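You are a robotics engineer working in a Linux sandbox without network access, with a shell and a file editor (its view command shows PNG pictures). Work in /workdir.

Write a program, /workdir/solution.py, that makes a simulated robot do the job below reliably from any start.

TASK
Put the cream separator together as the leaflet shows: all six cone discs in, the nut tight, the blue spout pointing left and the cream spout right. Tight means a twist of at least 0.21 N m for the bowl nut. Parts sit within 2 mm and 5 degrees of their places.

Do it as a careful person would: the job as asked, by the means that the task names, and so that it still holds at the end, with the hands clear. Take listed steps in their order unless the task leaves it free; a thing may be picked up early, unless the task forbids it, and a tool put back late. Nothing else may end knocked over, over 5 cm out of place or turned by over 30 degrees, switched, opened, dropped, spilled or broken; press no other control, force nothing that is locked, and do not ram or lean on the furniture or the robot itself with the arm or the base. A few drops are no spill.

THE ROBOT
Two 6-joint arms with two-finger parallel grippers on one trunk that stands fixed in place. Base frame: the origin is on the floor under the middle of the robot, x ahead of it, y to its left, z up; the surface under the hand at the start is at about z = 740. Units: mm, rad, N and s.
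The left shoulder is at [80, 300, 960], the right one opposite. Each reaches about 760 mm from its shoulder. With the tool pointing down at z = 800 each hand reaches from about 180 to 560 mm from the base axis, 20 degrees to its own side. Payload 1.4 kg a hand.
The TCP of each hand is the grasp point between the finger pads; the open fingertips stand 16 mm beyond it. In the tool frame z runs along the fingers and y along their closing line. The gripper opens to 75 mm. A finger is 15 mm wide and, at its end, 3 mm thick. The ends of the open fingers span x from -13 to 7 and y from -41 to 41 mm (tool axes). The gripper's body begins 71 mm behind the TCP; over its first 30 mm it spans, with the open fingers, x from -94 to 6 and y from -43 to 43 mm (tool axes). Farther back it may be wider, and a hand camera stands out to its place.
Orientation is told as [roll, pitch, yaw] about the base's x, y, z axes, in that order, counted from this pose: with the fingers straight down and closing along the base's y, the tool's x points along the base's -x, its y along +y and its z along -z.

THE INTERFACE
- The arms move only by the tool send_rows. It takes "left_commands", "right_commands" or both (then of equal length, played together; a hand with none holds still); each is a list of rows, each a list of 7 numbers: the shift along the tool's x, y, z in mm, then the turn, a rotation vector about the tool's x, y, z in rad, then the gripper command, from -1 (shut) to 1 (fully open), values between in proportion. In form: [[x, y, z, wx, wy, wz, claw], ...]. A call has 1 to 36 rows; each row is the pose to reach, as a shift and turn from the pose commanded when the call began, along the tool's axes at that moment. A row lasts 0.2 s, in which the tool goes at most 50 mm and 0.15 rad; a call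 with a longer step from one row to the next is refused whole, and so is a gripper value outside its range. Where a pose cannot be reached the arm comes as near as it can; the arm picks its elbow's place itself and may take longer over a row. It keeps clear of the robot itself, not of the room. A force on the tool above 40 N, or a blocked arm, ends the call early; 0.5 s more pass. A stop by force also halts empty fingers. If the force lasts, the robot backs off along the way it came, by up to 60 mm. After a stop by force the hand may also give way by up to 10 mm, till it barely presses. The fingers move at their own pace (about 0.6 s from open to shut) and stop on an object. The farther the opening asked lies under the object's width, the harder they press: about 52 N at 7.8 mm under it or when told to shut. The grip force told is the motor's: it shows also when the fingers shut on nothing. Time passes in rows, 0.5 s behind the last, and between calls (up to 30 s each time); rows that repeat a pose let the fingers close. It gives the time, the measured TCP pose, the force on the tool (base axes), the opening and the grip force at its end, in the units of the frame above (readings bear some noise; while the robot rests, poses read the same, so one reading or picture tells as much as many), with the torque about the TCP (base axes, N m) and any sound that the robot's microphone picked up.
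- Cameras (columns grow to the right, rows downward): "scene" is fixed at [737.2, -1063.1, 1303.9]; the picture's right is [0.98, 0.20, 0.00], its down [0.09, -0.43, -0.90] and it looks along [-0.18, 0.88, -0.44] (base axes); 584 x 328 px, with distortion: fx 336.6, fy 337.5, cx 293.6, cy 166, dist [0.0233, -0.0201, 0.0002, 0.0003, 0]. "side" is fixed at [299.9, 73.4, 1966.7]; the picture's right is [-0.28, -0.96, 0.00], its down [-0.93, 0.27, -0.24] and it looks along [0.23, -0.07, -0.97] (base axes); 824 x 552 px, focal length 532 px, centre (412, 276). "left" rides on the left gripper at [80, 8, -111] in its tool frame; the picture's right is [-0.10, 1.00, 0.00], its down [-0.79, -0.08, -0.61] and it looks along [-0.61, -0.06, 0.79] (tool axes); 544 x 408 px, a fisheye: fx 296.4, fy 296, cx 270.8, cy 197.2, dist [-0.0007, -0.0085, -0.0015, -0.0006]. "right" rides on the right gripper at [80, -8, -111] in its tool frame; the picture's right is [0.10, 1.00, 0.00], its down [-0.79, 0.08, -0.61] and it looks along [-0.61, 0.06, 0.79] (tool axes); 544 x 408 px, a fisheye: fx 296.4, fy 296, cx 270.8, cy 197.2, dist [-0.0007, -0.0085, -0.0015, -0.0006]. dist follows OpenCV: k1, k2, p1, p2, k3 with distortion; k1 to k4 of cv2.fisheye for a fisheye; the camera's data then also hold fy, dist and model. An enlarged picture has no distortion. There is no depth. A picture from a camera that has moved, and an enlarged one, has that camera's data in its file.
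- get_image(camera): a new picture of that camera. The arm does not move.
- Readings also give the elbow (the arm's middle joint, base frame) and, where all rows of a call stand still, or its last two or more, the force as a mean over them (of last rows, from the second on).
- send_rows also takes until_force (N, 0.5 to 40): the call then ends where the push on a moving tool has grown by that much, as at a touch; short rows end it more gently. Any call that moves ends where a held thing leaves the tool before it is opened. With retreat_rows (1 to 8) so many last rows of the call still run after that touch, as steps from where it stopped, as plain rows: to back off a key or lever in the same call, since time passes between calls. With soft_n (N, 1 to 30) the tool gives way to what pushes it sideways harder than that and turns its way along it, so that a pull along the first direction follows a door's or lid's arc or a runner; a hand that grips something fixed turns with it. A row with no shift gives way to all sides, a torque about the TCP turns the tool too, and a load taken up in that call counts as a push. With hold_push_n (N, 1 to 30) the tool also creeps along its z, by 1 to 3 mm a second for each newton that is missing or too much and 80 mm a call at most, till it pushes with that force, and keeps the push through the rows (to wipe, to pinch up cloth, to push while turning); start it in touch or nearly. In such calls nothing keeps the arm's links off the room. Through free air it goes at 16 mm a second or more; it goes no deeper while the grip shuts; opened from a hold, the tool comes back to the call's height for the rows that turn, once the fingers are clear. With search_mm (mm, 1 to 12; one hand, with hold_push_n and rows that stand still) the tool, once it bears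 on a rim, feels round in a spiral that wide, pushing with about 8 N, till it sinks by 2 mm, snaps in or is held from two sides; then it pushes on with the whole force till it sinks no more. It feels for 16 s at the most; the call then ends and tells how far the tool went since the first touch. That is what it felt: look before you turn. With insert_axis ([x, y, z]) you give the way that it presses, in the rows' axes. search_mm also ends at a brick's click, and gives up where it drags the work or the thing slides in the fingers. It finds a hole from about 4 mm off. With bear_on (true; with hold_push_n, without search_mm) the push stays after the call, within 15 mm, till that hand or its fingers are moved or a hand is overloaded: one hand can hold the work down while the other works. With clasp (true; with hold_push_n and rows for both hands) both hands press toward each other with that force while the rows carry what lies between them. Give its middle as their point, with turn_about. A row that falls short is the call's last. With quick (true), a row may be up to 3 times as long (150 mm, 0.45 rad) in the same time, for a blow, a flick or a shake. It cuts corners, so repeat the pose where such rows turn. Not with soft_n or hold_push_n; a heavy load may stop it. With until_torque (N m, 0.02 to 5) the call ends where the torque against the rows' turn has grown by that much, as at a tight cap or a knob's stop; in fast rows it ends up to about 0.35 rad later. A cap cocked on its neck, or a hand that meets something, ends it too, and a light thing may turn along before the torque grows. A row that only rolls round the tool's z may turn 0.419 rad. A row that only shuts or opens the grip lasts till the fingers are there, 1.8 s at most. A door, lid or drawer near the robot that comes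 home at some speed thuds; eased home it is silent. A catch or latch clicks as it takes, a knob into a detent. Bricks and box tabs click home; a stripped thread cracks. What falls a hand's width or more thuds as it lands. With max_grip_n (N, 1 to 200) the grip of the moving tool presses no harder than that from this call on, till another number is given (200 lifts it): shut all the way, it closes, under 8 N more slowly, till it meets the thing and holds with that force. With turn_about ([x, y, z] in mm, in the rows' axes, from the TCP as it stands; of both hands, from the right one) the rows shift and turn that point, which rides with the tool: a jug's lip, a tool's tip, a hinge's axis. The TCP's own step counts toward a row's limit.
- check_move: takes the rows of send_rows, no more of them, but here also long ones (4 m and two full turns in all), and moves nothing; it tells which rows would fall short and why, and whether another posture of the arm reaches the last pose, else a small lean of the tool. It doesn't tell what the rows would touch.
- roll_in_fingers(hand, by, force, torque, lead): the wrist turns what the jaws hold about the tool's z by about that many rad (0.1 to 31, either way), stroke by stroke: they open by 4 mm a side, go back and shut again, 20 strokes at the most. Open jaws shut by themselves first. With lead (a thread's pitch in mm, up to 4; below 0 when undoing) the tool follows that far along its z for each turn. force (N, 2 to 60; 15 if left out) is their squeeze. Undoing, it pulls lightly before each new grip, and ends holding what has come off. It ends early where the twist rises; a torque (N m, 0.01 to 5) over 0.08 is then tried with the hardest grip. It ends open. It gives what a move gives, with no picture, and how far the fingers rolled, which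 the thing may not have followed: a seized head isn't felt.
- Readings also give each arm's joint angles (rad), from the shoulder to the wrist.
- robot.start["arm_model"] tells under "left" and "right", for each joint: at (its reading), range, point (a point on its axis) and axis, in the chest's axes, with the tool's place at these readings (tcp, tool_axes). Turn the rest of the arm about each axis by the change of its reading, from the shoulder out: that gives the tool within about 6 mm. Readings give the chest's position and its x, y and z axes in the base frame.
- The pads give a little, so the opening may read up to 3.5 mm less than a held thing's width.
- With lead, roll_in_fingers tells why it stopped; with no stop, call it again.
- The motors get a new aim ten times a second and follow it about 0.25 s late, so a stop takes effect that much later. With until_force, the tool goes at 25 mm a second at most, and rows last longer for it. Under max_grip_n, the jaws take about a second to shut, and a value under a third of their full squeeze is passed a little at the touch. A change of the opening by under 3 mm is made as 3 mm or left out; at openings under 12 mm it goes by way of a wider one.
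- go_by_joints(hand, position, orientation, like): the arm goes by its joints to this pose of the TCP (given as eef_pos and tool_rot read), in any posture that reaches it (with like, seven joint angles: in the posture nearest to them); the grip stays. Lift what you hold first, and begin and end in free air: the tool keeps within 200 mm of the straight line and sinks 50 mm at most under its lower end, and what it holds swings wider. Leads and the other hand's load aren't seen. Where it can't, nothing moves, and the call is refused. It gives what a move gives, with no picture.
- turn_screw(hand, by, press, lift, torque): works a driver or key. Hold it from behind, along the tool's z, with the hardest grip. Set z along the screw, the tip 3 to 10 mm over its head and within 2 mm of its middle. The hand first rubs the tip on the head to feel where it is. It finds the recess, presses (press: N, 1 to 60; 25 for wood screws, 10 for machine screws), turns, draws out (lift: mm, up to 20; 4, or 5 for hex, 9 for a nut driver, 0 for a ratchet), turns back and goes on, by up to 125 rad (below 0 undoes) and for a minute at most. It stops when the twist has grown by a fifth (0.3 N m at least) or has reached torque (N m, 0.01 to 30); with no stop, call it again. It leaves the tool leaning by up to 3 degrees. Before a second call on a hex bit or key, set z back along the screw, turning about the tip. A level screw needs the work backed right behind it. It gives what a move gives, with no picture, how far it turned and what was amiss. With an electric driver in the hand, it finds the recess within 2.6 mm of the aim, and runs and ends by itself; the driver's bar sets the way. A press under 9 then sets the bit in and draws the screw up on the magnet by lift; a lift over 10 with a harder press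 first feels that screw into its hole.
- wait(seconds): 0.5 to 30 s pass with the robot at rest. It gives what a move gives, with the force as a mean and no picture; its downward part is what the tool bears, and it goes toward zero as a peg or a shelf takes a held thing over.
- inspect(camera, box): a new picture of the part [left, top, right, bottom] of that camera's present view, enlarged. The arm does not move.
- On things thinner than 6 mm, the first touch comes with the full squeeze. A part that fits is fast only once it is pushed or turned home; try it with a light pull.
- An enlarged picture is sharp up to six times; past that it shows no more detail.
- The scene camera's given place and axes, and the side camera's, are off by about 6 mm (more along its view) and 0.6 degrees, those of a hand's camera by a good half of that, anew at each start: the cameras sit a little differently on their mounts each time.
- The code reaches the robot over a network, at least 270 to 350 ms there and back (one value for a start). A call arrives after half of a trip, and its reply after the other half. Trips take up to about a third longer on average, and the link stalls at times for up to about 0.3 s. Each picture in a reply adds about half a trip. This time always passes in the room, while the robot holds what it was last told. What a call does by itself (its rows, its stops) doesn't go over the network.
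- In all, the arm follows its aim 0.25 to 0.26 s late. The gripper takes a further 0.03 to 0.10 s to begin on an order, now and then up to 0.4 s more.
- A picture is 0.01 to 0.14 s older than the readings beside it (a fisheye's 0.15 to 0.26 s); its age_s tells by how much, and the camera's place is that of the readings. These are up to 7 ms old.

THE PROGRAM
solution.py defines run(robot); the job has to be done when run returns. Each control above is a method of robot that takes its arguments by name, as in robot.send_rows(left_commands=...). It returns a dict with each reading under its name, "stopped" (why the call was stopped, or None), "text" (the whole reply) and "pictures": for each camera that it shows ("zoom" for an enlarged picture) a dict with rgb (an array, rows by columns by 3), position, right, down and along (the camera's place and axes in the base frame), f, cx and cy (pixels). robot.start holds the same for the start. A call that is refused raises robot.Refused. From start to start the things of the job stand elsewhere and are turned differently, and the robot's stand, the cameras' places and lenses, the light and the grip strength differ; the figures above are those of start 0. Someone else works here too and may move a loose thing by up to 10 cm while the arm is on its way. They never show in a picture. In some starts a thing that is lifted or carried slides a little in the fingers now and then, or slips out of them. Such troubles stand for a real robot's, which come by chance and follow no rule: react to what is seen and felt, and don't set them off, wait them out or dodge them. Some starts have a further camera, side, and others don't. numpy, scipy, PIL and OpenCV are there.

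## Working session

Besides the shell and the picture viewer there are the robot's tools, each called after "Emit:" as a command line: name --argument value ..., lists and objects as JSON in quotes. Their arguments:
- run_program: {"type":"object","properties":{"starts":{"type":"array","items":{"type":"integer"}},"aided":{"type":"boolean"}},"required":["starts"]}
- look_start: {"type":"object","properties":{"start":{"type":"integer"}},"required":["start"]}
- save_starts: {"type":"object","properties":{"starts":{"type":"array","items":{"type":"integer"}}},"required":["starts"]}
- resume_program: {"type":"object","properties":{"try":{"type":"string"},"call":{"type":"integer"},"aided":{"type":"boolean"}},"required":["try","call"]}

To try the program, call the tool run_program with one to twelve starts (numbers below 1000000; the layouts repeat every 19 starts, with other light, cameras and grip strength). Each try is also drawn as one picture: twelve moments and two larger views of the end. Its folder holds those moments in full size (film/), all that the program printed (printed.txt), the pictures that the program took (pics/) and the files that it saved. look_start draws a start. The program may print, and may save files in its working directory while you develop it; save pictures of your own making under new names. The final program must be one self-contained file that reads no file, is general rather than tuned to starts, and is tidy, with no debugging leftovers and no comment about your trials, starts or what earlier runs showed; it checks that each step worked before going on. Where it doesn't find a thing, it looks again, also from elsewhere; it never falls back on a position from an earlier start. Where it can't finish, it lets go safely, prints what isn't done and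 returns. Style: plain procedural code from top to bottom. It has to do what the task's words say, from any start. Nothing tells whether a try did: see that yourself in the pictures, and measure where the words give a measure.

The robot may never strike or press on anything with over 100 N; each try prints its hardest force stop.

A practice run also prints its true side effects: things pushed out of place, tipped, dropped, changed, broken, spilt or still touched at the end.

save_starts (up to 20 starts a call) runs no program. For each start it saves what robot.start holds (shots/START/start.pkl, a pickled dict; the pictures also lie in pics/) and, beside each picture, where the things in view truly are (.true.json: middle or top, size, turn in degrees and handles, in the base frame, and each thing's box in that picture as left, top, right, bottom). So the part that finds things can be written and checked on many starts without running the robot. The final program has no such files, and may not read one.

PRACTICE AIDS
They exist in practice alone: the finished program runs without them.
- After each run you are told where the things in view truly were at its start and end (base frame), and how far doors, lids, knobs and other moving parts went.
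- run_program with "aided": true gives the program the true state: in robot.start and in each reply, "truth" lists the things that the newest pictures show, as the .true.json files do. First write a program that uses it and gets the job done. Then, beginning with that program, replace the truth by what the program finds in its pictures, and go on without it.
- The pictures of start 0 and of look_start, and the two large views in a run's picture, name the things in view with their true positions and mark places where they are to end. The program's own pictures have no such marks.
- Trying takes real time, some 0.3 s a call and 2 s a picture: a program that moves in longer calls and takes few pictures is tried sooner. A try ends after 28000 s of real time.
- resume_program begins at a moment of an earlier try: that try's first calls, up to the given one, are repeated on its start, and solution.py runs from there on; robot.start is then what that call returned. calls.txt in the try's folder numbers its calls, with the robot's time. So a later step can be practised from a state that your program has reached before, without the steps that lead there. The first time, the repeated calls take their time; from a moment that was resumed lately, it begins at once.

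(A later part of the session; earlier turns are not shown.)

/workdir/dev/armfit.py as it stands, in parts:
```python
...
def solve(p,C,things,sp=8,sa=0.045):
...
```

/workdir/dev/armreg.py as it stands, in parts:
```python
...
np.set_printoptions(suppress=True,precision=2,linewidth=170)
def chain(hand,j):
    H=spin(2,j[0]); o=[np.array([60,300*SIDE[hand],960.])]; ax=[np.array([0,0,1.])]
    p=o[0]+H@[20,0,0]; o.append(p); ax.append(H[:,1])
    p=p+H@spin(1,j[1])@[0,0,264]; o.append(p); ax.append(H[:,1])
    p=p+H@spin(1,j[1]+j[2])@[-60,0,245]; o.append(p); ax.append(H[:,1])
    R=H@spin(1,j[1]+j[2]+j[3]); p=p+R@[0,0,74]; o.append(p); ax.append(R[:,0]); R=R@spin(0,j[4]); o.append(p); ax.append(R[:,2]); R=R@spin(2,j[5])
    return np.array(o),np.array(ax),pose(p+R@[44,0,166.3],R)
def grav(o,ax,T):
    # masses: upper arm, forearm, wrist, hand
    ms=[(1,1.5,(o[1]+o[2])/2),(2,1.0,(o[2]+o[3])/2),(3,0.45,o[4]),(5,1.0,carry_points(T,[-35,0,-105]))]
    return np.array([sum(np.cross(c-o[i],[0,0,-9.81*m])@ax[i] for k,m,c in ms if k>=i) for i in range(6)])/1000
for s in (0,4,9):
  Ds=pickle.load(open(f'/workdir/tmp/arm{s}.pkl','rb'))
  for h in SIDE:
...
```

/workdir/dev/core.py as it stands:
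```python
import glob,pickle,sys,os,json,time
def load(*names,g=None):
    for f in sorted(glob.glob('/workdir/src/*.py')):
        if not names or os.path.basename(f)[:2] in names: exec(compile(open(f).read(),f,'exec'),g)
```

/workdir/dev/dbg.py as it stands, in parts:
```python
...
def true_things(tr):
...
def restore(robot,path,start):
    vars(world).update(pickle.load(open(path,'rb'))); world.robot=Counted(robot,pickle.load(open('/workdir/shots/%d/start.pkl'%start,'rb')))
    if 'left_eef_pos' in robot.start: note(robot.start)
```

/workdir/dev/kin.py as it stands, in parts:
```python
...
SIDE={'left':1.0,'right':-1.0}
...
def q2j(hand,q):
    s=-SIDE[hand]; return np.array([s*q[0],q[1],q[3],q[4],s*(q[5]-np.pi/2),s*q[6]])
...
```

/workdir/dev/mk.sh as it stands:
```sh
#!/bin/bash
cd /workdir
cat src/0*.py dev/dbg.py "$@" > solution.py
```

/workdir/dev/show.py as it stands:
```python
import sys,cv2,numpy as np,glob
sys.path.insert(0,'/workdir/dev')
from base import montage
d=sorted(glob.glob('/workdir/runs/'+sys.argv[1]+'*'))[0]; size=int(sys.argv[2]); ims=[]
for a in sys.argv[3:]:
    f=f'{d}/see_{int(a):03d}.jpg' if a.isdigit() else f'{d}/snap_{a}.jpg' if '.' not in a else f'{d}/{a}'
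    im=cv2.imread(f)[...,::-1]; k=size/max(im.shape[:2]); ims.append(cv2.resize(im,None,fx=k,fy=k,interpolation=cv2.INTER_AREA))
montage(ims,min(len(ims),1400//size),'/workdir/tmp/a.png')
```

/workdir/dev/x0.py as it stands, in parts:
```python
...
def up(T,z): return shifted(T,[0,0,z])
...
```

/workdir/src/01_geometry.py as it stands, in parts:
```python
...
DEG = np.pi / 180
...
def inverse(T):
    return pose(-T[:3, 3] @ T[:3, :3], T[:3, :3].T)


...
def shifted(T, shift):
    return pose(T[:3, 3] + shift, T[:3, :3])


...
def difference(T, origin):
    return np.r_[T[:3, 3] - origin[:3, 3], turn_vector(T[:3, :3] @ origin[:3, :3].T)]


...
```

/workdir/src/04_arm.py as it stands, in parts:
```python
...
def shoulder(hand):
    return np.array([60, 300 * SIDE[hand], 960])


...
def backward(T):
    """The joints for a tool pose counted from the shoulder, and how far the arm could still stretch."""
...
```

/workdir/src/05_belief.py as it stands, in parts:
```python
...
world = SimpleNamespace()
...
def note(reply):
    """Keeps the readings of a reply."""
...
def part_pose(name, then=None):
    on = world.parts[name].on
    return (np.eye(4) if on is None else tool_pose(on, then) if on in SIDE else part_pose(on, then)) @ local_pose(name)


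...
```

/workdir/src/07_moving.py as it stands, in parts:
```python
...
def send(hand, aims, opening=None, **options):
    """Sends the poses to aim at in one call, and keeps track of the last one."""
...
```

```bash
cd /workdir && cut -c1-170 runs/023_start5/printed.txt
```

```text
   see#1 l w fingers fit 0.92 OK at [397.2 300.3 883. ] axis [ 0.1 -0.3] inno [4.4 1.9 4.5] dist 142
   see#2 r w fingers fit 0.91 OK at [ 397.6 -298.1  883.4] axis [0.1 0.3] inno [-2.5  0.   7.5] dist 144
milk spout [699.1 204.3 740. ] 121.0
cream spout [ 525.4 -191.5  740. ] -65.0
chamber [773. -49. 740.] 60.99999999999999
float [ 488. -451.  740.] -83.0
can [ 709. -452.  740.] 178.0
['base', 'can', 'cream spout', 'milk spout', 'chamber', 'float']
['base', 'can', 'cream spout', 'milk spout', 'chamber', 'hood', 'float']
right [ 0.6  0.3 -1.2  3.   1.  -2.6] [-1.5 -0.2  1.9]
['base', 'can', 'cream spout', 'milk spout', 'chamber', 'hood', 'float']
['base', 'can', 'cream spout', 'milk spout', 'chamber', 'hood', 'float']
left [ 0.   0.4 -0.9  6.9 -0.2 -0. ] [-1.6  0.9  1.2]
CHECKPOINT start calls 12
      mv l err [ -3.    1.3 -12.8   0.3   1.2  -0.2] sag [ 0.1  0.   0.  -0.   0.1  0. ]
   see#31 l w milk spout fit 0.71 OK at [700.8 206.6 739.5] axis [-0.   0.3] inno [-0.6  5.7  2.1] dist 175
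      mv l err [-0.9  1.4 -0.   0.3  0.1  0.3] sag [ 0.1 -0.2 -0.1  0.   0.  -0. ]
   see#32 l z milk spout fit 0.69 OK at [700.8 206.6 739.5] axis [0.1 0.2] inno [-1.9  1.1 -0.4] dist 173
      mv l err [ 1.3  0.4  3.3 -0.1 -0.2  0.2] sag [ 0.1 -0.2 -0.1 -0.   0.1 -0. ]
      mv l err [-0.  -0.7 -1.7 -0.1 -0.3 -0.1] sag [ 0.1 -0.2 -0.  -0.1  0.1  0. ]
      mv l err [ 1.2  1.7  2.3 -0.2 -0.1  0.1] sag [ 0.1 -0.2 -0.2  0.1  0.1  0. ]
      mv l err [ 0.7 -0.8  0.6 -0.1 -0.1 -0.1] sag [ 0.  -0.1 -0.1  0.1  0.   0. ]
at grasp milk spout l tcp [705.4 145.8 778.9] open 16.6 F [ 0.1 -0.5  0.6] M [ 1. -2. -3.]
gripped l tcp [705.1 146.1 778.7] open 4.3 F [-1.1  0.2  0.1] M [-3. -5. -5.]
      mv l err [-3.5  1.6 -4.   0.3  1.1  0.1] sag [ 0.  -0.1 -0.1  0.1  0.   0. ]
lifted l tcp [701.5 147.7 824.7] open 4.3 F [-0.5 -0.1 -1.9] M [-9. -7.  1.]
   see#33 l z milk spout fit 0.72 OK at [696.4 206.1 785.6] axis [ 1.3 -0.5] inno [-1.3 -0.6 -0.7] dist 162
   TRUE milk spout [695.5 205.  782. ] top 848.0 tilt 1 yaw 120.0
   lean 1.4 grip None
place heading -24.182272153701433
      mv l err [ 0.8 -0.2 -6.2  0.3  1.1  0.1] sag [ 0.  -0.2 -0.1 -0.2  0.   0. ]
   see#34 l z base fit 0.81 OK at [595.2   0.6 740.3] axis [0.2 0.1] inno [ 2.1 -2.6 -1. ] dist 295
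   see#35 l z milk spout fit 0.69 OK at [594.7  -1.5 939.1] axis [-0.6  0.3] inno [ 0.5 -0.6  1.7] dist 164
      mv l err [-1.6  0.8  0.7 -0.   0.2 -0.1] sag [-0.  -0.5  0.3 -0.5 -0.   0.1]
      mv l err [-0.7 -0.4  1.9 -0.1  0.  -0.1] sag [-0.  -0.4  0.2 -0.6 -0.1  0.1]
      mv l err [-1.5  0.4 -4.1  0.2  0.3  0.1] sag [-0.  -0.4  0.3 -0.6 -0.1  0.2]
hover l tcp [565.3 -51.6 982.3] open 4.3 F [-0.7  1.5 -2.3] M [-13.  -2.  -2.]
   TRUE milk spout [589.1   0.1 933. ] top 996.0 tilt 1 yaw 87.0
   believed [592.9   1.1 941.7] [594.9   0.6 740.8]
CHECKPOINT milkhover calls 30
      mv l err [-1.8  0.1 -1.7  0.2  0.2 -0. ] sag [ 0.  -0.4  0.  -0.5 -0.1  0.2]
lowered to 150 is 148.3 [-1.9  0.2] l tcp [565.1 -51.9 929.6] open 4.3 F [ 0.1 -0.9 -0.9] M [-10.   4.   1.]
   see#36 l z base fit 0.33 NO at [593.    0.4 739. ] axis [-0.2  0.3] inno [-1.2 -1.8 -1.5] dist 254
   see#37 l z milk spout fit 0.69 OK at [593.7   2.1 888.5] axis [-0.5  0.1] inno [ 0.2 -0.3  0.7] dist 164
      mv l err [ 1.5 -0.8  7.9 -0.4 -0.7  0. ] sag [ 0.  -0.4  0.  -0.5 -0.1  0.2]
lowered to 98 is 105.9 [ 2.  -1.1] l tcp [568.4 -52.7 887.4] open 4.3 F [-3.9  1.4  0.8] M [-4.  4.  8.]
      mv l err [ 0.7 -1.2  0.1 -0.5 -0.4  0. ] sag [ 0.  -0.4  0.  -0.5 -0.1  0.2]
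wiggled 1.5 1.5 is 105.7 [ 0.9 -1.5] l tcp [567.6 -53.1 887.5] open 4.3 F [ 1.2 -1.1 -0.2] M [-4.  7. -2.]
      mv l err [ 2.9 -0.8  8.5 -0.6 -0.9  0. ] sag [ 0.  -0.4  0.  -0.5 -0.1  0.2]
lowered to 98 is 106.4 [ 3.5 -1.2] l tcp [569.8 -52.7 888. ] open 4.3 F [ 1.9 -1.1  1.5] M [12. 18.  3.]
      mv l err [ 1.2 -1.8 -0.8 -0.3 -0.5  0.1] sag [ 0.  -0.4  0.  -0.5 -0.1  0.2]
wiggled 2.5 2.0 is 105.5 [ 1.4 -2. ] l tcp [568.1 -53.8 887. ] open 4.3 F [-0.2  1.1  1. ] M [-1.  1.  0.]
      mv l err [ 3.3 -1.3  8.2 -0.4 -1.1  0.2] sag [ 0.  -0.4  0.  -0.5 -0.1  0.2]
lowered to 98 is 106.3 [ 4.  -1.5] l tcp [570.2 -53.2 887.7] open 4.3 F [ 0.7 -0.8  1. ] M [ 7. 19.  5.]
      mv l err [ 1.1 -2.  -0.9 -0.7 -0.4  0.2] sag [ 0.  -0.4  0.  -0.5 -0.1  0.2]
wiggled 3.5 3.0 is 105.0 [ 1.3 -2.4] l tcp [568.  -53.9 887. ] open 4.3 F [ 2.  -1.   1.1] M [11. 19. -4.]
      mv l err [ 2.7 -0.9  8.4 -0.7 -1.1  0.2] sag [ 0.  -0.4  0.  -0.5 -0.1  0.2]
lowered to 98 is 106.3 [ 3.3 -1.3] l tcp [569.6 -52.8 888. ] open 4.3 F [ 0.5 -0.8  0.8] M [-1. 15.  0.]
   TRUE milk spout [594.7   1.  840. ] top 900.0 tilt 0 yaw 88.0
      mv l err [-0.3 -0.6 -1.9  0.   0.1 -0.1] sag [0. 0. 0. 0. 0. 0.]
   see#38 l z milk spout fit 0.66 OK at [595.8  -0.1 845.2] axis [-0.2  0.6] inno [0.1 5.7 3.3] dist 179
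      mv l err [-2.2 -0.9  1.1 -0.2  0.  -0.1] sag [ 0. -0. -0.  0. -0. -0.]
CHECKPOINT milk calls 46
      mv r err [ 0.  -1.5 -0.7  0.2  0.2 -0.2] sag [-0.  -0.   0.1 -0.  -0.   0.1]
   see#39 r w cream spout fit 0.72 OK at [ 526.1 -190.7  739.3] axis [-0.2 -0.1] inno [0.5 1.1 4. ] dist 186
      mv r err [-0.8 -0.7 -0.2  0.   0.3 -0.2] sag [ 0.  -0.   0.1  0.   0.   0. ]
   see#40 r z cream spout fit 0.65 OK at [ 526.1 -190.6  739.3] axis [-0.2  0.3] inno [ 0.9 -0.5  2.1] dist 178
      mv r err [-0.9 -0.4 -0.8  0.2  0.3 -0. ] sag [ 0.1 -0.   0.1 -0.   0.  -0. ]
at grasp cream spout r tcp [ 479.4 -151.9  777.4] open 16.6 F [ 0.  -1.2  0.8] M [ 0. -1.  4.]
gripped r tcp [ 479.9 -151.8  777.3] open 4.7 F [ 0.9 -0.3  1.3] M [ 3. 11.  6.]
      mv r err [-4.3 -1.2 -4.3 -0.2  1.1  0.1] sag [ 0.1 -0.   0.  -0.1  0.1 -0. ]
lifted r tcp [ 475.7 -153.   823. ] open 4.7 F [-0.6 -0.1 -3. ] M [ 3. -3.  1.]
   see#41 r z cream spout fit 0.77 OK at [ 519.  -191.1  783.9] axis [ 1.1 -0. ] inno [ 1.7  0.5 -2.3] dist 163
   TRUE cream spout [ 518.5 -192.9  783. ] top 827.0 tilt 1 yaw -67.0
   lean 1.1 grip None
place heading 18.008280319204125
      mv r err [-2.2  1.2  8.4  0.5 -0.3  0.2] sag [ 0.1 -0.1 -0.  -0.3  0.1 -0. ]
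   see#42 r z base fit 0.62 OK at [595.1   0.7 740.7] axis [ 0.1 -0.1] inno [ 4.8 -0.1 -0.2] dist 304
   see#43 r z cream spout fit 0.68 OK at [594.6  -0.2 953.7] axis [-0.4  0.1] inno [ 0.  -0.  -0.1] dist 163
      mv r err [-1.3 -0.3 -3.2 -0.1  0.6  0. ] sag [ 0.1  0.1  0.1 -0.4  0.2 -0. ]
      mv r err [-0.1  1.4 -1.6  0.1  0.1 -0. ] sag [ 0.1  0.   0.1 -0.5  0.2 -0.1]
      mv r err [-1.5 -0.9 -4.4 -0.4  0.4  0. ] sag [ 0.1 -0.   0.1 -0.5  0.2 -0.1]
hover r tcp [572.7  54.7 978.6] open 4.7 F [ 1.1  0.2 -1.5] M [12.  7. -1.]
   TRUE cream spout [593.9   0.9 938. ] top 983.0 tilt 1 yaw -93.0
   believed [593.3  -0.6 941.5] [595.1   0.7 740.7]
      mv r err [-0.5 -0.5 -1.9 -0.2  0.3 -0. ] sag [ 0.   0.  -0.1 -0.4  0.2 -0.1]
lowered to 160 is 158.2 [-0.7 -0.6] r tcp [573.7  55.1 936.1] open 4.7 F [ 0.   0.4 -0.5] M [6. 2. 2.]
   see#44 r z milk spout fit 0.66 OK at [596.    0.3 843.4] axis [-0.1 -0.1] inno [ 1.6 -3.7  0.8] dist 190
   see#45 r z cream spout fit 0.67 OK at [594.6  -0.1 900.5] axis [0.1 0.8] inno [-0.1 -0.1 -0.1] dist 163
      mv r err [ 1.   0.4  5.9  0.2 -0.4 -0.1] sag [ 0.   0.  -0.1 -0.4  0.2 -0.1]
lowered to 134 is 139.9 [1.2 0.5] r tcp [575.3  56.  918.1] open 4.7 F [1.3 2.1 2.7] M [-14.  20.  -6.]
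      mv r err [ 0.5  0.8 -0.2  0.1 -0.  -0.3] sag [ 0.   0.  -0.1 -0.4  0.2 -0.1]
wiggled 1.5 1.5 is 139.6 [0.3 0.7] r tcp [574.8  56.3 917.8] open 4.7 F [1.2 1.2 0.8] M [-5.  9. -3.]
      mv r err [ 0.8  1.4  6.1  0.3 -0.5 -0.1] sag [ 0.   0.  -0.1 -0.4  0.2 -0.1]
lowered to 134 is 140.0 [1.  1.5] r tcp [575.1  57.  918.2] open 4.7 F [2.8 1.9 2.5] M [-1. 18. -3.]
      mv r err [ 0.7  1.3 -0.6  0.4 -0.1 -0.1] sag [ 0.   0.  -0.1 -0.4  0.2 -0.1]
wiggled 2.5 2.0 is 139.0 [0.6 1.5] r tcp [575.   56.8 917.5] open 4.7 F [-0.3 -1.1  1.2] M [-3.  7.  1.]
      mv r err [ 1.3  0.6  5.9  0.4 -0.4 -0.2] sag [ 0.   0.  -0.1 -0.4  0.2 -0.1]
lowered to 134 is 139.7 [1.3 0.8] r tcp [575.6  56.2 918. ] open 4.7 F [2.  1.1 1.4] M [ 0. 17.  0.]
      mv r err [ 0.2  2.  -0.7  0.5  0.  -0.1] sag [ 0.   0.  -0.1 -0.4  0.2 -0.1]
wiggled 3.5 3.0 is 138.5 [0.1 2.2] r tcp [574.5  57.5 917.2] open 4.7 F [-0.2 -0.5  1.6] M [-4. 15. -4.]
      mv r err [ 1.4  0.5  6.5  0.5 -0.7 -0.3] sag [ 0.   0.  -0.1 -0.4  0.2 -0.1]
lowered to 134 is 140.3 [1.6 0.8] r tcp [575.7  56.1 918.7] open 4.7 F [3.5 3.4 0.9] M [-2. 23. -8.]
   TRUE cream spout [596.6   0.9 876. ] top 918.0 tilt 0 yaw -94.0
      mv r err [-0.1 -0.4 -0.9 -0.1  0.2  0. ] sag [0. 0. 0. 0. 0. 0.]
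   see#46 r z cream spout fit 0.68 OK at [595.4   0.8 877.9] axis [ 0.3 -0.1] inno [0.1 1.4 1.1] dist 179
      mv r err [ 0.3 -0.2 -0.3  0.1 -0.1  0. ] sag [ 0. -0.  0. -0.  0.  0.]
CHECKPOINT cream calls 77
```

```bash
cd /workdir && sed -n 28,32p runs/023_start5/calls.txt; sed -n 518,522p runs/023_start5/calls.txt; cat > dev/x9.py <<'EOF'
def run(robot):
    restore(robot,'/workdir/runs/023_start5/world_milkhover.pkl',5); h='left'; a=world.arms[h]; n='milk spout'
    def show(tag,r):
        note(r); t=[x for x in true_things(world.robot.get_image(camera='side')['truth']) if x[0]==n][0]
        c=np.array([*t[1][:2,3],t[2]['centre'][2]-30])
        print(tag,'read-aim',difference(a.read,a.aim)*[1,1,1,57,57,57],'dq',np.round((a.joints-backward(shifted(a.aim,-shoulder(h)))[0])/DEG,2).tolist(),'true-bel',c-part_pose(n)[:3,3])
    for k in range(2): show('wait',robot.wait(seconds=1))
    for k in range(6): show('1row',send(h,[a.aim]))
    for k in range(6): show('6row',send(h,[a.aim]*6))
    for k in range(2): show('wait',robot.wait(seconds=1))
    A=a.aim
    for k in range(6): show('down',send(h,[up(A,20),up(A,20),up(A,14),up(A,8),up(A,3),A,A]))
    for k in range(3): show('up',send(h,[up(A,-4),up(A,-4),up(A,-2),A,up(A,4),up(A,8),up(A,12),up(A,12)])); send(h,[A])
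    # unloaded arm
    h='right'; a=world.arms[h]
    for k in range(6): r=send(h,[a.aim]); print('free',difference(a.read,a.aim)*[1,1,1,57,57,57])
EOF
dev/mk.sh dev/x0.py dev/x9.py
```

```text
28 53.8 s get_image
29 56.2 s send_rows
30 56.6 s inspect
31 59.0 s send_rows
32 63.5 s send_rows
518 1081.5 s send_rows
519 1083.3 s send_rows
520 1083.7 s get_image
521 1084.2 s inspect
522 1087.3 s send_rows
```

Emit:
resume_program --try "023_start5" --call 520 --aided true

```text
start 5: the program ran to its end; ended at 1154 s after 59 calls; force stops 0; side effects: sep milk is still touched; picture: runs/024_start5/film.png
truly, at the start (base frame, mm): sealing ring middle [432.0, 464.0, 762.0], turned -91.0 degrees; cone disc middle [430.0, 376.0, 769.0], turned -91.0 degrees; cone disc middle [429.0, 288.0, 769.0], turned -91.0 degrees; cone disc middle [427.0, 200.0, 769.0], turned -91.0 degrees; cone disc middle [522.0, 462.0, 769.0], turned -91.0 degrees; cone disc middle [520.0, 374.0, 769.0], turned -91.0 degrees; cone disc middle [519.0, 286.0, 769.0], turned -91.0 degrees; necked disc middle [517.0, 198.0, 778.0], turned -91.0 degrees; bowl hood middle [481.0, 13.0, 773.0], turned -174.0 degrees; milk spout middle [680.0, 236.0, 770.0], turned 121.0 degrees; cream spout middle [541.0, -225.0, 761.0], turned -65.0 degrees; float chamber middle [773.0, -49.0, 768.0], turned 61.0 degrees; float middle [488.0, -451.0, 752.0], turned -83.0 degrees; milk can middle [709.0, -452.0, 783.0], turned 178.0 degrees; bowl nut middle [413.0, -66.0, 746.0], turned -48.0 degrees; peg board middle [474.0, 331.0, 760.0], turned -91.0 degrees
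truly, at the end (base frame, mm): sealing ring middle [432.0, 465.0, 762.0], turned -93.0 degrees; bowl hood middle [595.0, 0.0, 883.0], turned -169.0 degrees; milk spout middle [591.0, 39.0, 960.0], turned 87.0 degrees; cream spout middle [541.0, -225.0, 761.0], turned -65.0 degrees; float chamber middle [773.0, -49.0, 768.0], turned 61.0 degrees; float middle [488.0, -451.0, 752.0], turned -83.0 degrees; milk can middle [709.0, -452.0, 783.0], turned 178.0 degrees; bowl nut middle [595.0, 0.0, 923.0], turned -35.0 degrees; separator crank middle [686.0, 0.0, 769.0], turned to -0.0 degrees (shut 0.0, open 360.0); peg board middle [474.0, 331.0, 760.0], turned -91.0 degrees
truly, parts that move: separator crank turns from 0 (shut) to 360 (open) degrees: -0 at the start, -0 to -0 on the way, -0 at the end
0.4  1.6 -0.3] dq [-0.03, 0.38, -0.05, 1.3, 0.6, -0.4] true-bel [-3.1 -1.4 -8.5]
1row read-aim [-3.8  0.1 -7.6  0.4  1.6 -0.3] dq [-0.02, 0.41, -0.09, 1.32, 0.61, -0.4] true-bel [-3.2 -1.4 -8.5]
1row read-aim [-3.8  0.1 -7.6  0.4  1.6 -0.3] dq [-0.02, 0.41, -0.09, 1.32, 0.61, -0.4] true-bel [-3.2 -1.4 -7.5]
6row read-aim [-3.8  0.1 -7.5  0.4  1.6 -0.3] dq [-0.03, 0.35, 0.02, 1.2, 0.6, -0.39] true-bel [-3.2 -1.4 -7.6]
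6row read-aim [-3.7  0.1 -7.5  0.4  1.6 -0.3] dq [-0.02, 0.37, -0.02, 1.22, 0.6, -0.38] true-bel [-3.3 -1.4 -7.5]
6row read-aim [-3.7  0.  -7.5  0.4  1.6 -0.3] dq [-0.03, 0.39, -0.05, 1.23, 0.6, -0.39] true-bel [-3.3 -1.3 -7.6]
6row read-aim [-3.7  0.  -7.4  0.4  1.6 -0.3] dq [-0.03, 0.4, -0.08, 1.26, 0.6, -0.39] true-bel [-3.3 -1.3 -7.7]
6row read-aim [-3.6  0.  -7.4  0.4  1.6 -0.2] dq [-0.05, 0.44, -0.16, 1.31, 0.49, -0.47] true-bel [-3.3 -1.4 -7.7]
6row read-aim [-3.6  0.  -7.4  0.4  1.6 -0.2] dq [-0.05, 0.44, -0.16, 1.31, 0.49, -0.47] true-bel [-3.3 -1.4 -7.7]
wait read-aim [-3.6  0.  -7.4  0.4  1.6 -0.2] dq [-0.05, 0.44, -0.16, 1.31, 0.49, -0.47] true-bel [-3.3 -1.4 -7.7]
wait read-aim [-3.6  0.  -7.4  0.4  1.6 -0.2] dq [-0.05, 0.44, -0.16, 1.31, 0.49, -0.47] true-bel [-3.3 -1.4 -7.7]
down read-aim [ -3.1  -0.5 -12.4   0.9   2.1  -0.2] dq [-0.06, 1.29, -0.95, 1.96, 0.48, -0.46] true-bel [-3.2 -1.3 -8. ]
down read-aim [ -3.1  -0.4 -12.7   0.8   2.   -0.2] dq [-0.04, 1.06, -0.36, 1.42, 0.52, -0.41] true-bel [-3.4 -1.2 -8.6]
down read-aim [ -2.8   0.6 -16.6   1.    2.2  -0.1] dq [0.03, 1.17, 0.14, 1.12, 0.45, -0.43] true-bel [-3.3 -2.4 -8.9]
down read-aim [ -3.   -0.1 -15.    0.9   2.1  -0.1] dq [-0.03, 1.17, -0.15, 1.29, 0.44, -0.44] true-bel [-3.3 -1.6 -8.5]
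down read-aim [ -3.3   0.4 -14.5   0.9   2.2  -0.1] dq [-0.0, 1.13, -0.27, 1.56, 0.48, -0.45] true-bel [-2.9 -1.2 -8. ]
down read-aim [ -3.2   0.6 -16.3   0.9   2.2  -0.1] dq [0.02, 1.06, 0.26, 1.1, 0.5, -0.43] true-bel [-3.  -1.3 -8.2]
up read-aim [-3.8  0.7 -8.4  0.4  1.3 -0.1] dq [-0.03, -0.08, 1.12, 0.33, 0.41, -0.41] true-bel [-3.4 -1.2 -8.6]
up read-aim [-3.5  0.5 -6.9  0.2  1.2 -0.1] dq [-0.03, -0.09, 0.92, 0.36, 0.41, -0.43] true-bel [-2.8 -1.  -8. ]
up read-aim [-3.2  0.6 -7.   0.2  1.2 -0.1] dq [0.0, -0.04, 0.85, 0.37, 0.43, -0.42] true-bel [-3.1 -2.  -7.9]
free [ 0.9 -0.2 -0.4 -0.2  0.3  0. ]
free [ 0.9 -0.2 -0.4 -0.2  0.3  0. ]
free [ 0.9 -0.2 -0.5 -0.2  0.3  0. ]
free [ 0.9 -0.2 -0.5 -0.2  0.3  0. ]
free [ 0.9 -0.2 -0.5 -0.2  0.3  0. ]
free [ 0.9 -0.2 -0.5 -0.2  0.3  0. ]
```

```bash
cd /workdir && cut -c1-170 runs/024_start5/printed.txt
```

```text
wait read-aim [-4.   0.2 -7.8  0.4  1.6 -0.3] dq [-0.03, 0.33, 0.09, 1.22, 0.61, -0.4] true-bel [-3.  -1.5 -8.3]
wait read-aim [-4.   0.2 -7.7  0.4  1.6 -0.3] dq [-0.03, 0.33, 0.06, 1.24, 0.61, -0.4] true-bel [-3.  -1.5 -8.4]
1row read-aim [-3.9  0.1 -7.7  0.4  1.6 -0.3] dq [-0.03, 0.38, -0.02, 1.27, 0.6, -0.4] true-bel [-3.1 -1.4 -8.4]
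1row read-aim [-3.9  0.1 -7.7  0.4  1.6 -0.3] dq [-0.03, 0.38, -0.02, 1.27, 0.6, -0.4] true-bel [-3.1 -1.4 -8.4]
1row read-aim [-3.9  0.1 -7.6  0.4  1.6 -0.3] dq [-0.03, 0.38, -0.05, 1.3, 0.6, -0.4] true-bel [-3.1 -1.4 -8.5]
1row read-aim [-3.9  0.1 -7.6  0.4  1.6 -0.3] dq [-0.03, 0.38, -0.05, 1.3, 0.6, -0.4] true-bel [-3.1 -1.4 -8.5]
1row read-aim [-3.8  0.1 -7.6  0.4  1.6 -0.3] dq [-0.02, 0.41, -0.09, 1.32, 0.61, -0.4] true-bel [-3.2 -1.4 -8.5]
1row read-aim [-3.8  0.1 -7.6  0.4  1.6 -0.3] dq [-0.02, 0.41, -0.09, 1.32, 0.61, -0.4] true-bel [-3.2 -1.4 -7.5]
6row read-aim [-3.8  0.1 -7.5  0.4  1.6 -0.3] dq [-0.03, 0.35, 0.02, 1.2, 0.6, -0.39] true-bel [-3.2 -1.4 -7.6]
6row read-aim [-3.7  0.1 -7.5  0.4  1.6 -0.3] dq [-0.02, 0.37, -0.02, 1.22, 0.6, -0.38] true-bel [-3.3 -1.4 -7.5]
6row read-aim [-3.7  0.  -7.5  0.4  1.6 -0.3] dq [-0.03, 0.39, -0.05, 1.23, 0.6, -0.39] true-bel [-3.3 -1.3 -7.6]
6row read-aim [-3.7  0.  -7.4  0.4  1.6 -0.3] dq [-0.03, 0.4, -0.08, 1.26, 0.6, -0.39] true-bel [-3.3 -1.3 -7.7]
6row read-aim [-3.6  0.  -7.4  0.4  1.6 -0.2] dq [-0.05, 0.44, -0.16, 1.31, 0.49, -0.47] true-bel [-3.3 -1.4 -7.7]
6row read-aim [-3.6  0.  -7.4  0.4  1.6 -0.2] dq [-0.05, 0.44, -0.16, 1.31, 0.49, -0.47] true-bel [-3.3 -1.4 -7.7]
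wait read-aim [-3.6  0.  -7.4  0.4  1.6 -0.2] dq [-0.05, 0.44, -0.16, 1.31, 0.49, -0.47] true-bel [-3.3 -1.4 -7.7]
wait read-aim [-3.6  0.  -7.4  0.4  1.6 -0.2] dq [-0.05, 0.44, -0.16, 1.31, 0.49, -0.47] true-bel [-3.3 -1.4 -7.7]
down read-aim [ -3.1  -0.5 -12.4   0.9   2.1  -0.2] dq [-0.06, 1.29, -0.95, 1.96, 0.48, -0.46] true-bel [-3.2 -1.3 -8. ]
down read-aim [ -3.1  -0.4 -12.7   0.8   2.   -0.2] dq [-0.04, 1.06, -0.36, 1.42, 0.52, -0.41] true-bel [-3.4 -1.2 -8.6]
down read-aim [ -2.8   0.6 -16.6   1.    2.2  -0.1] dq [0.03, 1.17, 0.14, 1.12, 0.45, -0.43] true-bel [-3.3 -2.4 -8.9]
down read-aim [ -3.   -0.1 -15.    0.9   2.1  -0.1] dq [-0.03, 1.17, -0.15, 1.29, 0.44, -0.44] true-bel [-3.3 -1.6 -8.5]
down read-aim [ -3.3   0.4 -14.5   0.9   2.2  -0.1] dq [-0.0, 1.13, -0.27, 1.56, 0.48, -0.45] true-bel [-2.9 -1.2 -8. ]
down read-aim [ -3.2   0.6 -16.3   0.9   2.2  -0.1] dq [0.02, 1.06, 0.26, 1.1, 0.5, -0.43] true-bel [-3.  -1.3 -8.2]
up read-aim [-3.8  0.7 -8.4  0.4  1.3 -0.1] dq [-0.03, -0.08, 1.12, 0.33, 0.41, -0.41] true-bel [-3.4 -1.2 -8.6]
up read-aim [-3.5  0.5 -6.9  0.2  1.2 -0.1] dq [-0.03, -0.09, 0.92, 0.36, 0.41, -0.43] true-bel [-2.8 -1.  -8. ]
up read-aim [-3.2  0.6 -7.   0.2  1.2 -0.1] dq [0.0, -0.04, 0.85, 0.37, 0.43, -0.42] true-bel [-3.1 -2.  -7.9]
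free [ 0.9 -0.2 -0.4 -0.2  0.3  0. ]
free [ 0.9 -0.2 -0.4 -0.2  0.3  0. ]
free [ 0.9 -0.2 -0.5 -0.2  0.3  0. ]
free [ 0.9 -0.2 -0.5 -0.2  0.3  0. ]
free [ 0.9 -0.2 -0.5 -0.2  0.3  0. ]
free [ 0.9 -0.2 -0.5 -0.2  0.3  0. ]
```

```bash
cd /workdir/dev && cat > armreg2.py <<'EOF'
from core import *; load('01',g=globals())
from kin import q2j
src=open('armreg.py').read(); exec(src[src.index('def chain'):src.index('for s in (0,4,9)')])
np.set_printoptions(suppress=True,precision=2,linewidth=190)
arms=[]
for s in (0,4,9):
  Ds=pickle.load(open(f'/workdir/tmp/arm{s}.pkl','rb'))
  for h in SIDE:
    rows=[]; prev=None
    for d in [d for d in Ds if d['h']==h and d['sc']>0.15]:
        j=q2j(h,d['q']); o,ax,T=chain(h,j); Tt=d['T']; e=difference(d['C']@inverse(d['M']),Tt)
        J=np.vstack([np.cross(ax,Tt[:3,3]-o).T,ax.T]); g=grav(o,ax,T)
        sg=np.sign(j-prev) if prev is not None else np.zeros(6); prev=j
        Mm=np.kron(np.eye(2),Tt[:3,:3]); Bs=np.block([[np.eye(3),np.cross(np.eye(3),Tt[:3,3]-o[0]).T],[np.zeros((3,3)),np.eye(3)]])
        rows.append(dict(e=e,J=J,g=g,sg=sg,M=Mm,B=Bs,j=j,T=Tt))
    arms.append((s,h,rows))
W=np.r_[[1/.7]*3,[1/(.15*DEG)]*3]
F=dict(off=(lambda r:r['J'],[.04]*6,1/DEG,1),shift=(lambda r:np.eye(6)[:,:3],[1.5]*3,1,0),mount=(lambda r:r['M'],[1]*3+[.005]*3,np.r_[1,1,1,57,57,57],0),
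 flex=(lambda r:r['J'][:,1:]*r['g'][1:],[.02]*5,1/DEG,1),back=(lambda r:(r['J']*r['sg'])[:,:1],[.005],1/DEG,0),lean=(lambda r:r['B'][:,3:5],[.014]*2,1/DEG,1),
 sgn=(lambda r:r['J'][:,1:]*np.tanh(r['g'][1:]/0.03),[.005]*5,1/DEG,1),
 scale=(lambda r:r['J']*r['j'],[.01]*6,100,1),
 sin=(lambda r:np.c_[r['J']*np.sin(r['j']),r['J']*np.cos(r['j'])],[.01]*12,1/DEG,1),
 size=(lambda r:np.vstack([np.diag(r['T'][:3,3]),np.zeros((3,3))]),[.01]*3,100,1))
def feat(k,r,r0):
    A=F[k][0](r).copy()
    if F[k][3]: A[:3]-=F[k][0](r0)[:3]
    return A
def fit(own,common,show=True):
    no=sum(len(F[k][1]) for k in own); nc=sum(len(F[k][1]) for k in common); A=[];y=[]
    for i,(s,h,rows) in enumerate(arms):
        for r in rows:
            a=np.zeros((6,6*no+nc)); a[:,i*no:(i+1)*no]=np.hstack([feat(k,r,rows[0]) for k in own])
            if nc: a[:,6*no:]=np.hstack([feat(k,r,rows[0]) for k in common])
            A.append(a*W[:,None]); y.append(r['e']*W)
    A=np.vstack(A); y=np.concatenate(y); pr=np.array(sum([F[k][1] for k in own],[])*6+sum([F[k][1] for k in common],[])); w=np.ones(len(y))
    for _ in range(6):
        x=np.linalg.solve((A*w[:,None]).T@A+np.diag(1/pr**2),A.T@(w*y)); r=y-A@x; w=1/(1+(r/3)**2)
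    c=np.sum(9*np.log(1+(r/3)**2))+np.sum((x/pr)**2); r=(r.reshape(-1,6)/W); r[:,3:]/=DEG
    print(own,common,'cost %.0f'%c,1.48*np.median(np.abs(r),0)); at=6*no
    for k in common: n=len(F[k][1]); print('    ',k,x[at:at+n]*F[k][2]); at+=n
    if show:
        for i in range(6):
            at=i*no; o=[]
            for k in own: n=len(F[k][1]); o.append(f'{k} {x[at:at+n]*F[k][2]}'); at+=n
            print('    ',*o)
b=['off','shift','mount']
fit(b+['lean'],['back'],False); fit(b,['back','flex'],False); fit(b,['back','flex','lean'],False); fit(b,['back','flex','sgn'],False); fit(b,['back','flex','scale','size'],False)
fit(b+['flex'],['back','flex']); fit(b+['scale'],['back','flex']); fit(b+['sin'],['back','flex'],False)
print(np.array([r['g'] for r in arms[0][2]])[[0,1,2,6,15]])
EOF
python armreg2.py
```

```text
['off', 'shift', 'mount', 'lean'] ['back'] cost 1164 [0.52 0.61 0.57 0.09 0.14 0.12]
     back [-0.11]
['off', 'shift', 'mount'] ['back', 'flex'] cost 1540 [0.65 0.69 0.9  0.2  0.15 0.14]
     back [-0.11]
     flex [0.03 0.02 0.25 0.36 0.69]
['off', 'shift', 'mount'] ['back', 'flex', 'lean'] cost 1122 [0.55 0.63 0.63 0.12 0.1  0.11]
     back [-0.11]
     flex [0.03 0.04 0.17 0.71 0.67]
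     lean [ 0.04 -0.95]
['off', 'shift', 'mount'] ['back', 'flex', 'sgn'] cost 1506 [0.65 0.67 0.9  0.19 0.14 0.12]
     back [-0.11]
     flex [ 0.03  0.01  0.27 -0.13 -0.15]
     sgn [-0.03 -0.02 -0.06  0.13  0.09]
['off', 'shift', 'mount'] ['back', 'flex', 'scale', 'size'] cost 1435 [0.65 0.65 0.85 0.17 0.13 0.11]
     back [-0.12]
     flex [ 0.06  0.04  0.05 -0.08 -0.87]
     scale [ 0.32 -0.86 -0.53 -0.56  0.25 -0.38]
     size [ 0.64 -0.11  0.79]
['off', 'shift', 'mount', 'flex'] ['back', 'flex'] cost 1504 [0.64 0.67 0.9  0.18 0.14 0.12]
     back [-0.11]
     flex [0.02 0.01 0.23 0.35 0.89]
     off [ 0.18 -0.42  0.48 -1.8  -0.28  3.81] shift [-0.22 -0.06  2.74] mount [ 2.07 -0.99 -2.79 -0.04 -0.62  0.12] flex [ 0.02 -0.12  0.37  0.46  0.35]
     off [ 0.76 -0.58  0.04  0.7   2.83  1.77] shift [-1.95  0.22 -0.75] mount [ 0.56  0.11 -0.9   0.09 -0.31  0.03] flex [ 0.   -0.03  0.02 -0.15  0.06]
     off [-0.14  0.2  -0.5   0.64 -0.51 -2.31] shift [ 0.82  0.07 -0.86] mount [ 2.1  -0.27 -0.38 -0.02 -0.67 -0.01] flex [ 0.    0.09 -0.15  0.37  0.33]
     off [-0.4  -0.27 -1.17 -1.17 -1.41 -0.02] shift [-1.47  1.27  1.33] mount [ 0.7   0.04 -1.64  0.24 -0.3   0.02] flex [ 0.01  0.12 -0.1  -0.9   0.13]
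     off [-0.62 -0.65  0.54 -2.79 -1.93  1.05] shift [-0.47 -0.69  3.79] mount [ 0.7   0.74 -0.03 -0.4  -0.37 -0.05] flex [ 0.01 -0.06  0.18  0.67  0.03]
     off [ 0.2  -0.01 -0.46 -0.05  0.64  2.73] shift [-1.76 -0.36 -0.72] mount [ 0.51  0.74 -0.16 -0.   -0.22 -0.02] flex [-0.02  0.01 -0.07 -0.11 -0.02]
['off', 'shift', 'mount', 'scale'] ['back', 'flex'] cost 1400 [0.59 0.63 0.84 0.17 0.12 0.11]
     back [-0.12]
     flex [ 0.06  0.03  0.17  0.05 -0.46]
     off [ 0.3  -0.71  0.35 -1.44 -0.25  3.87] shift [ 0.42 -0.04  1.99] mount [ 2.4  -0.75 -3.31 -0.05 -0.36  0.1 ] scale [ 0.31 -0.47 -0.47 -0.71  0.16 -0.46]
     off [ 0.75 -1.13 -0.01  0.77  2.93  1.76] shift [-1.63  0.04 -0.96] mount [ 0.81  0.18 -1.28  0.01 -0.13  0.02] scale [ 0.51 -0.19 -0.05 -0.15  0.5  -0.4 ]
     off [-0.1  -0.13 -0.    0.46 -0.49 -2.3 ] shift [ 1.03  0.16 -1.27] mount [ 2.37 -0.26 -0.67 -0.03 -0.5  -0.01] scale [ 0.16 -0.5  -0.1   0.02 -0.06 -0.35]
     off [-0.4  -0.76 -0.98 -1.27 -1.36 -0.03] shift [-1.56  1.12  1.74] mount [ 0.88 -0.02 -1.66  0.2  -0.14  0.03] scale [ 0.5   0.15  0.37  0.22  0.93 -0.2 ]
     off [-0.63 -0.81  0.4  -2.51 -1.92  1.1 ] shift [ 0.01 -1.02  3.01] mount [ 0.9   1.05 -0.62 -0.39 -0.19 -0.08] scale [-0.09 -0.72 -0.39 -0.51 -0.35 -0.46]
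     off [ 0.2  -0.52 -1.01 -0.08  0.69  2.73] shift [-1.81 -0.53 -0.1 ] mount [ 0.69  0.75 -0.11 -0.05 -0.08 -0.02] scale [ 0.33 -0.13  0.4   0.21  0.26 -0.24]
['off', 'shift', 'mount', 'sin'] ['back', 'flex'] cost 1364 [0.63 0.64 0.8  0.15 0.11 0.09]
     back [-0.12]
     flex [ 0.03  0.05  0.24  0.34 -0.41]
[[ 0.    6.3   5.12  0.47  0.   -0.  ]
 [ 0.    8.59  5.59  0.8  -0.12  0.02]
 [ 0.    9.3   5.23  0.99  0.28 -0.  ]
 [ 0.   10.49  5.27  0.47  0.   -0.  ]
 [ 0.   11.44  4.92  0.31 -0.02  0.  ]]
```

```bash
cd /workdir && python dev/show.py 023 460 32 35 38 40 43 44
```

```text
(no output)
```

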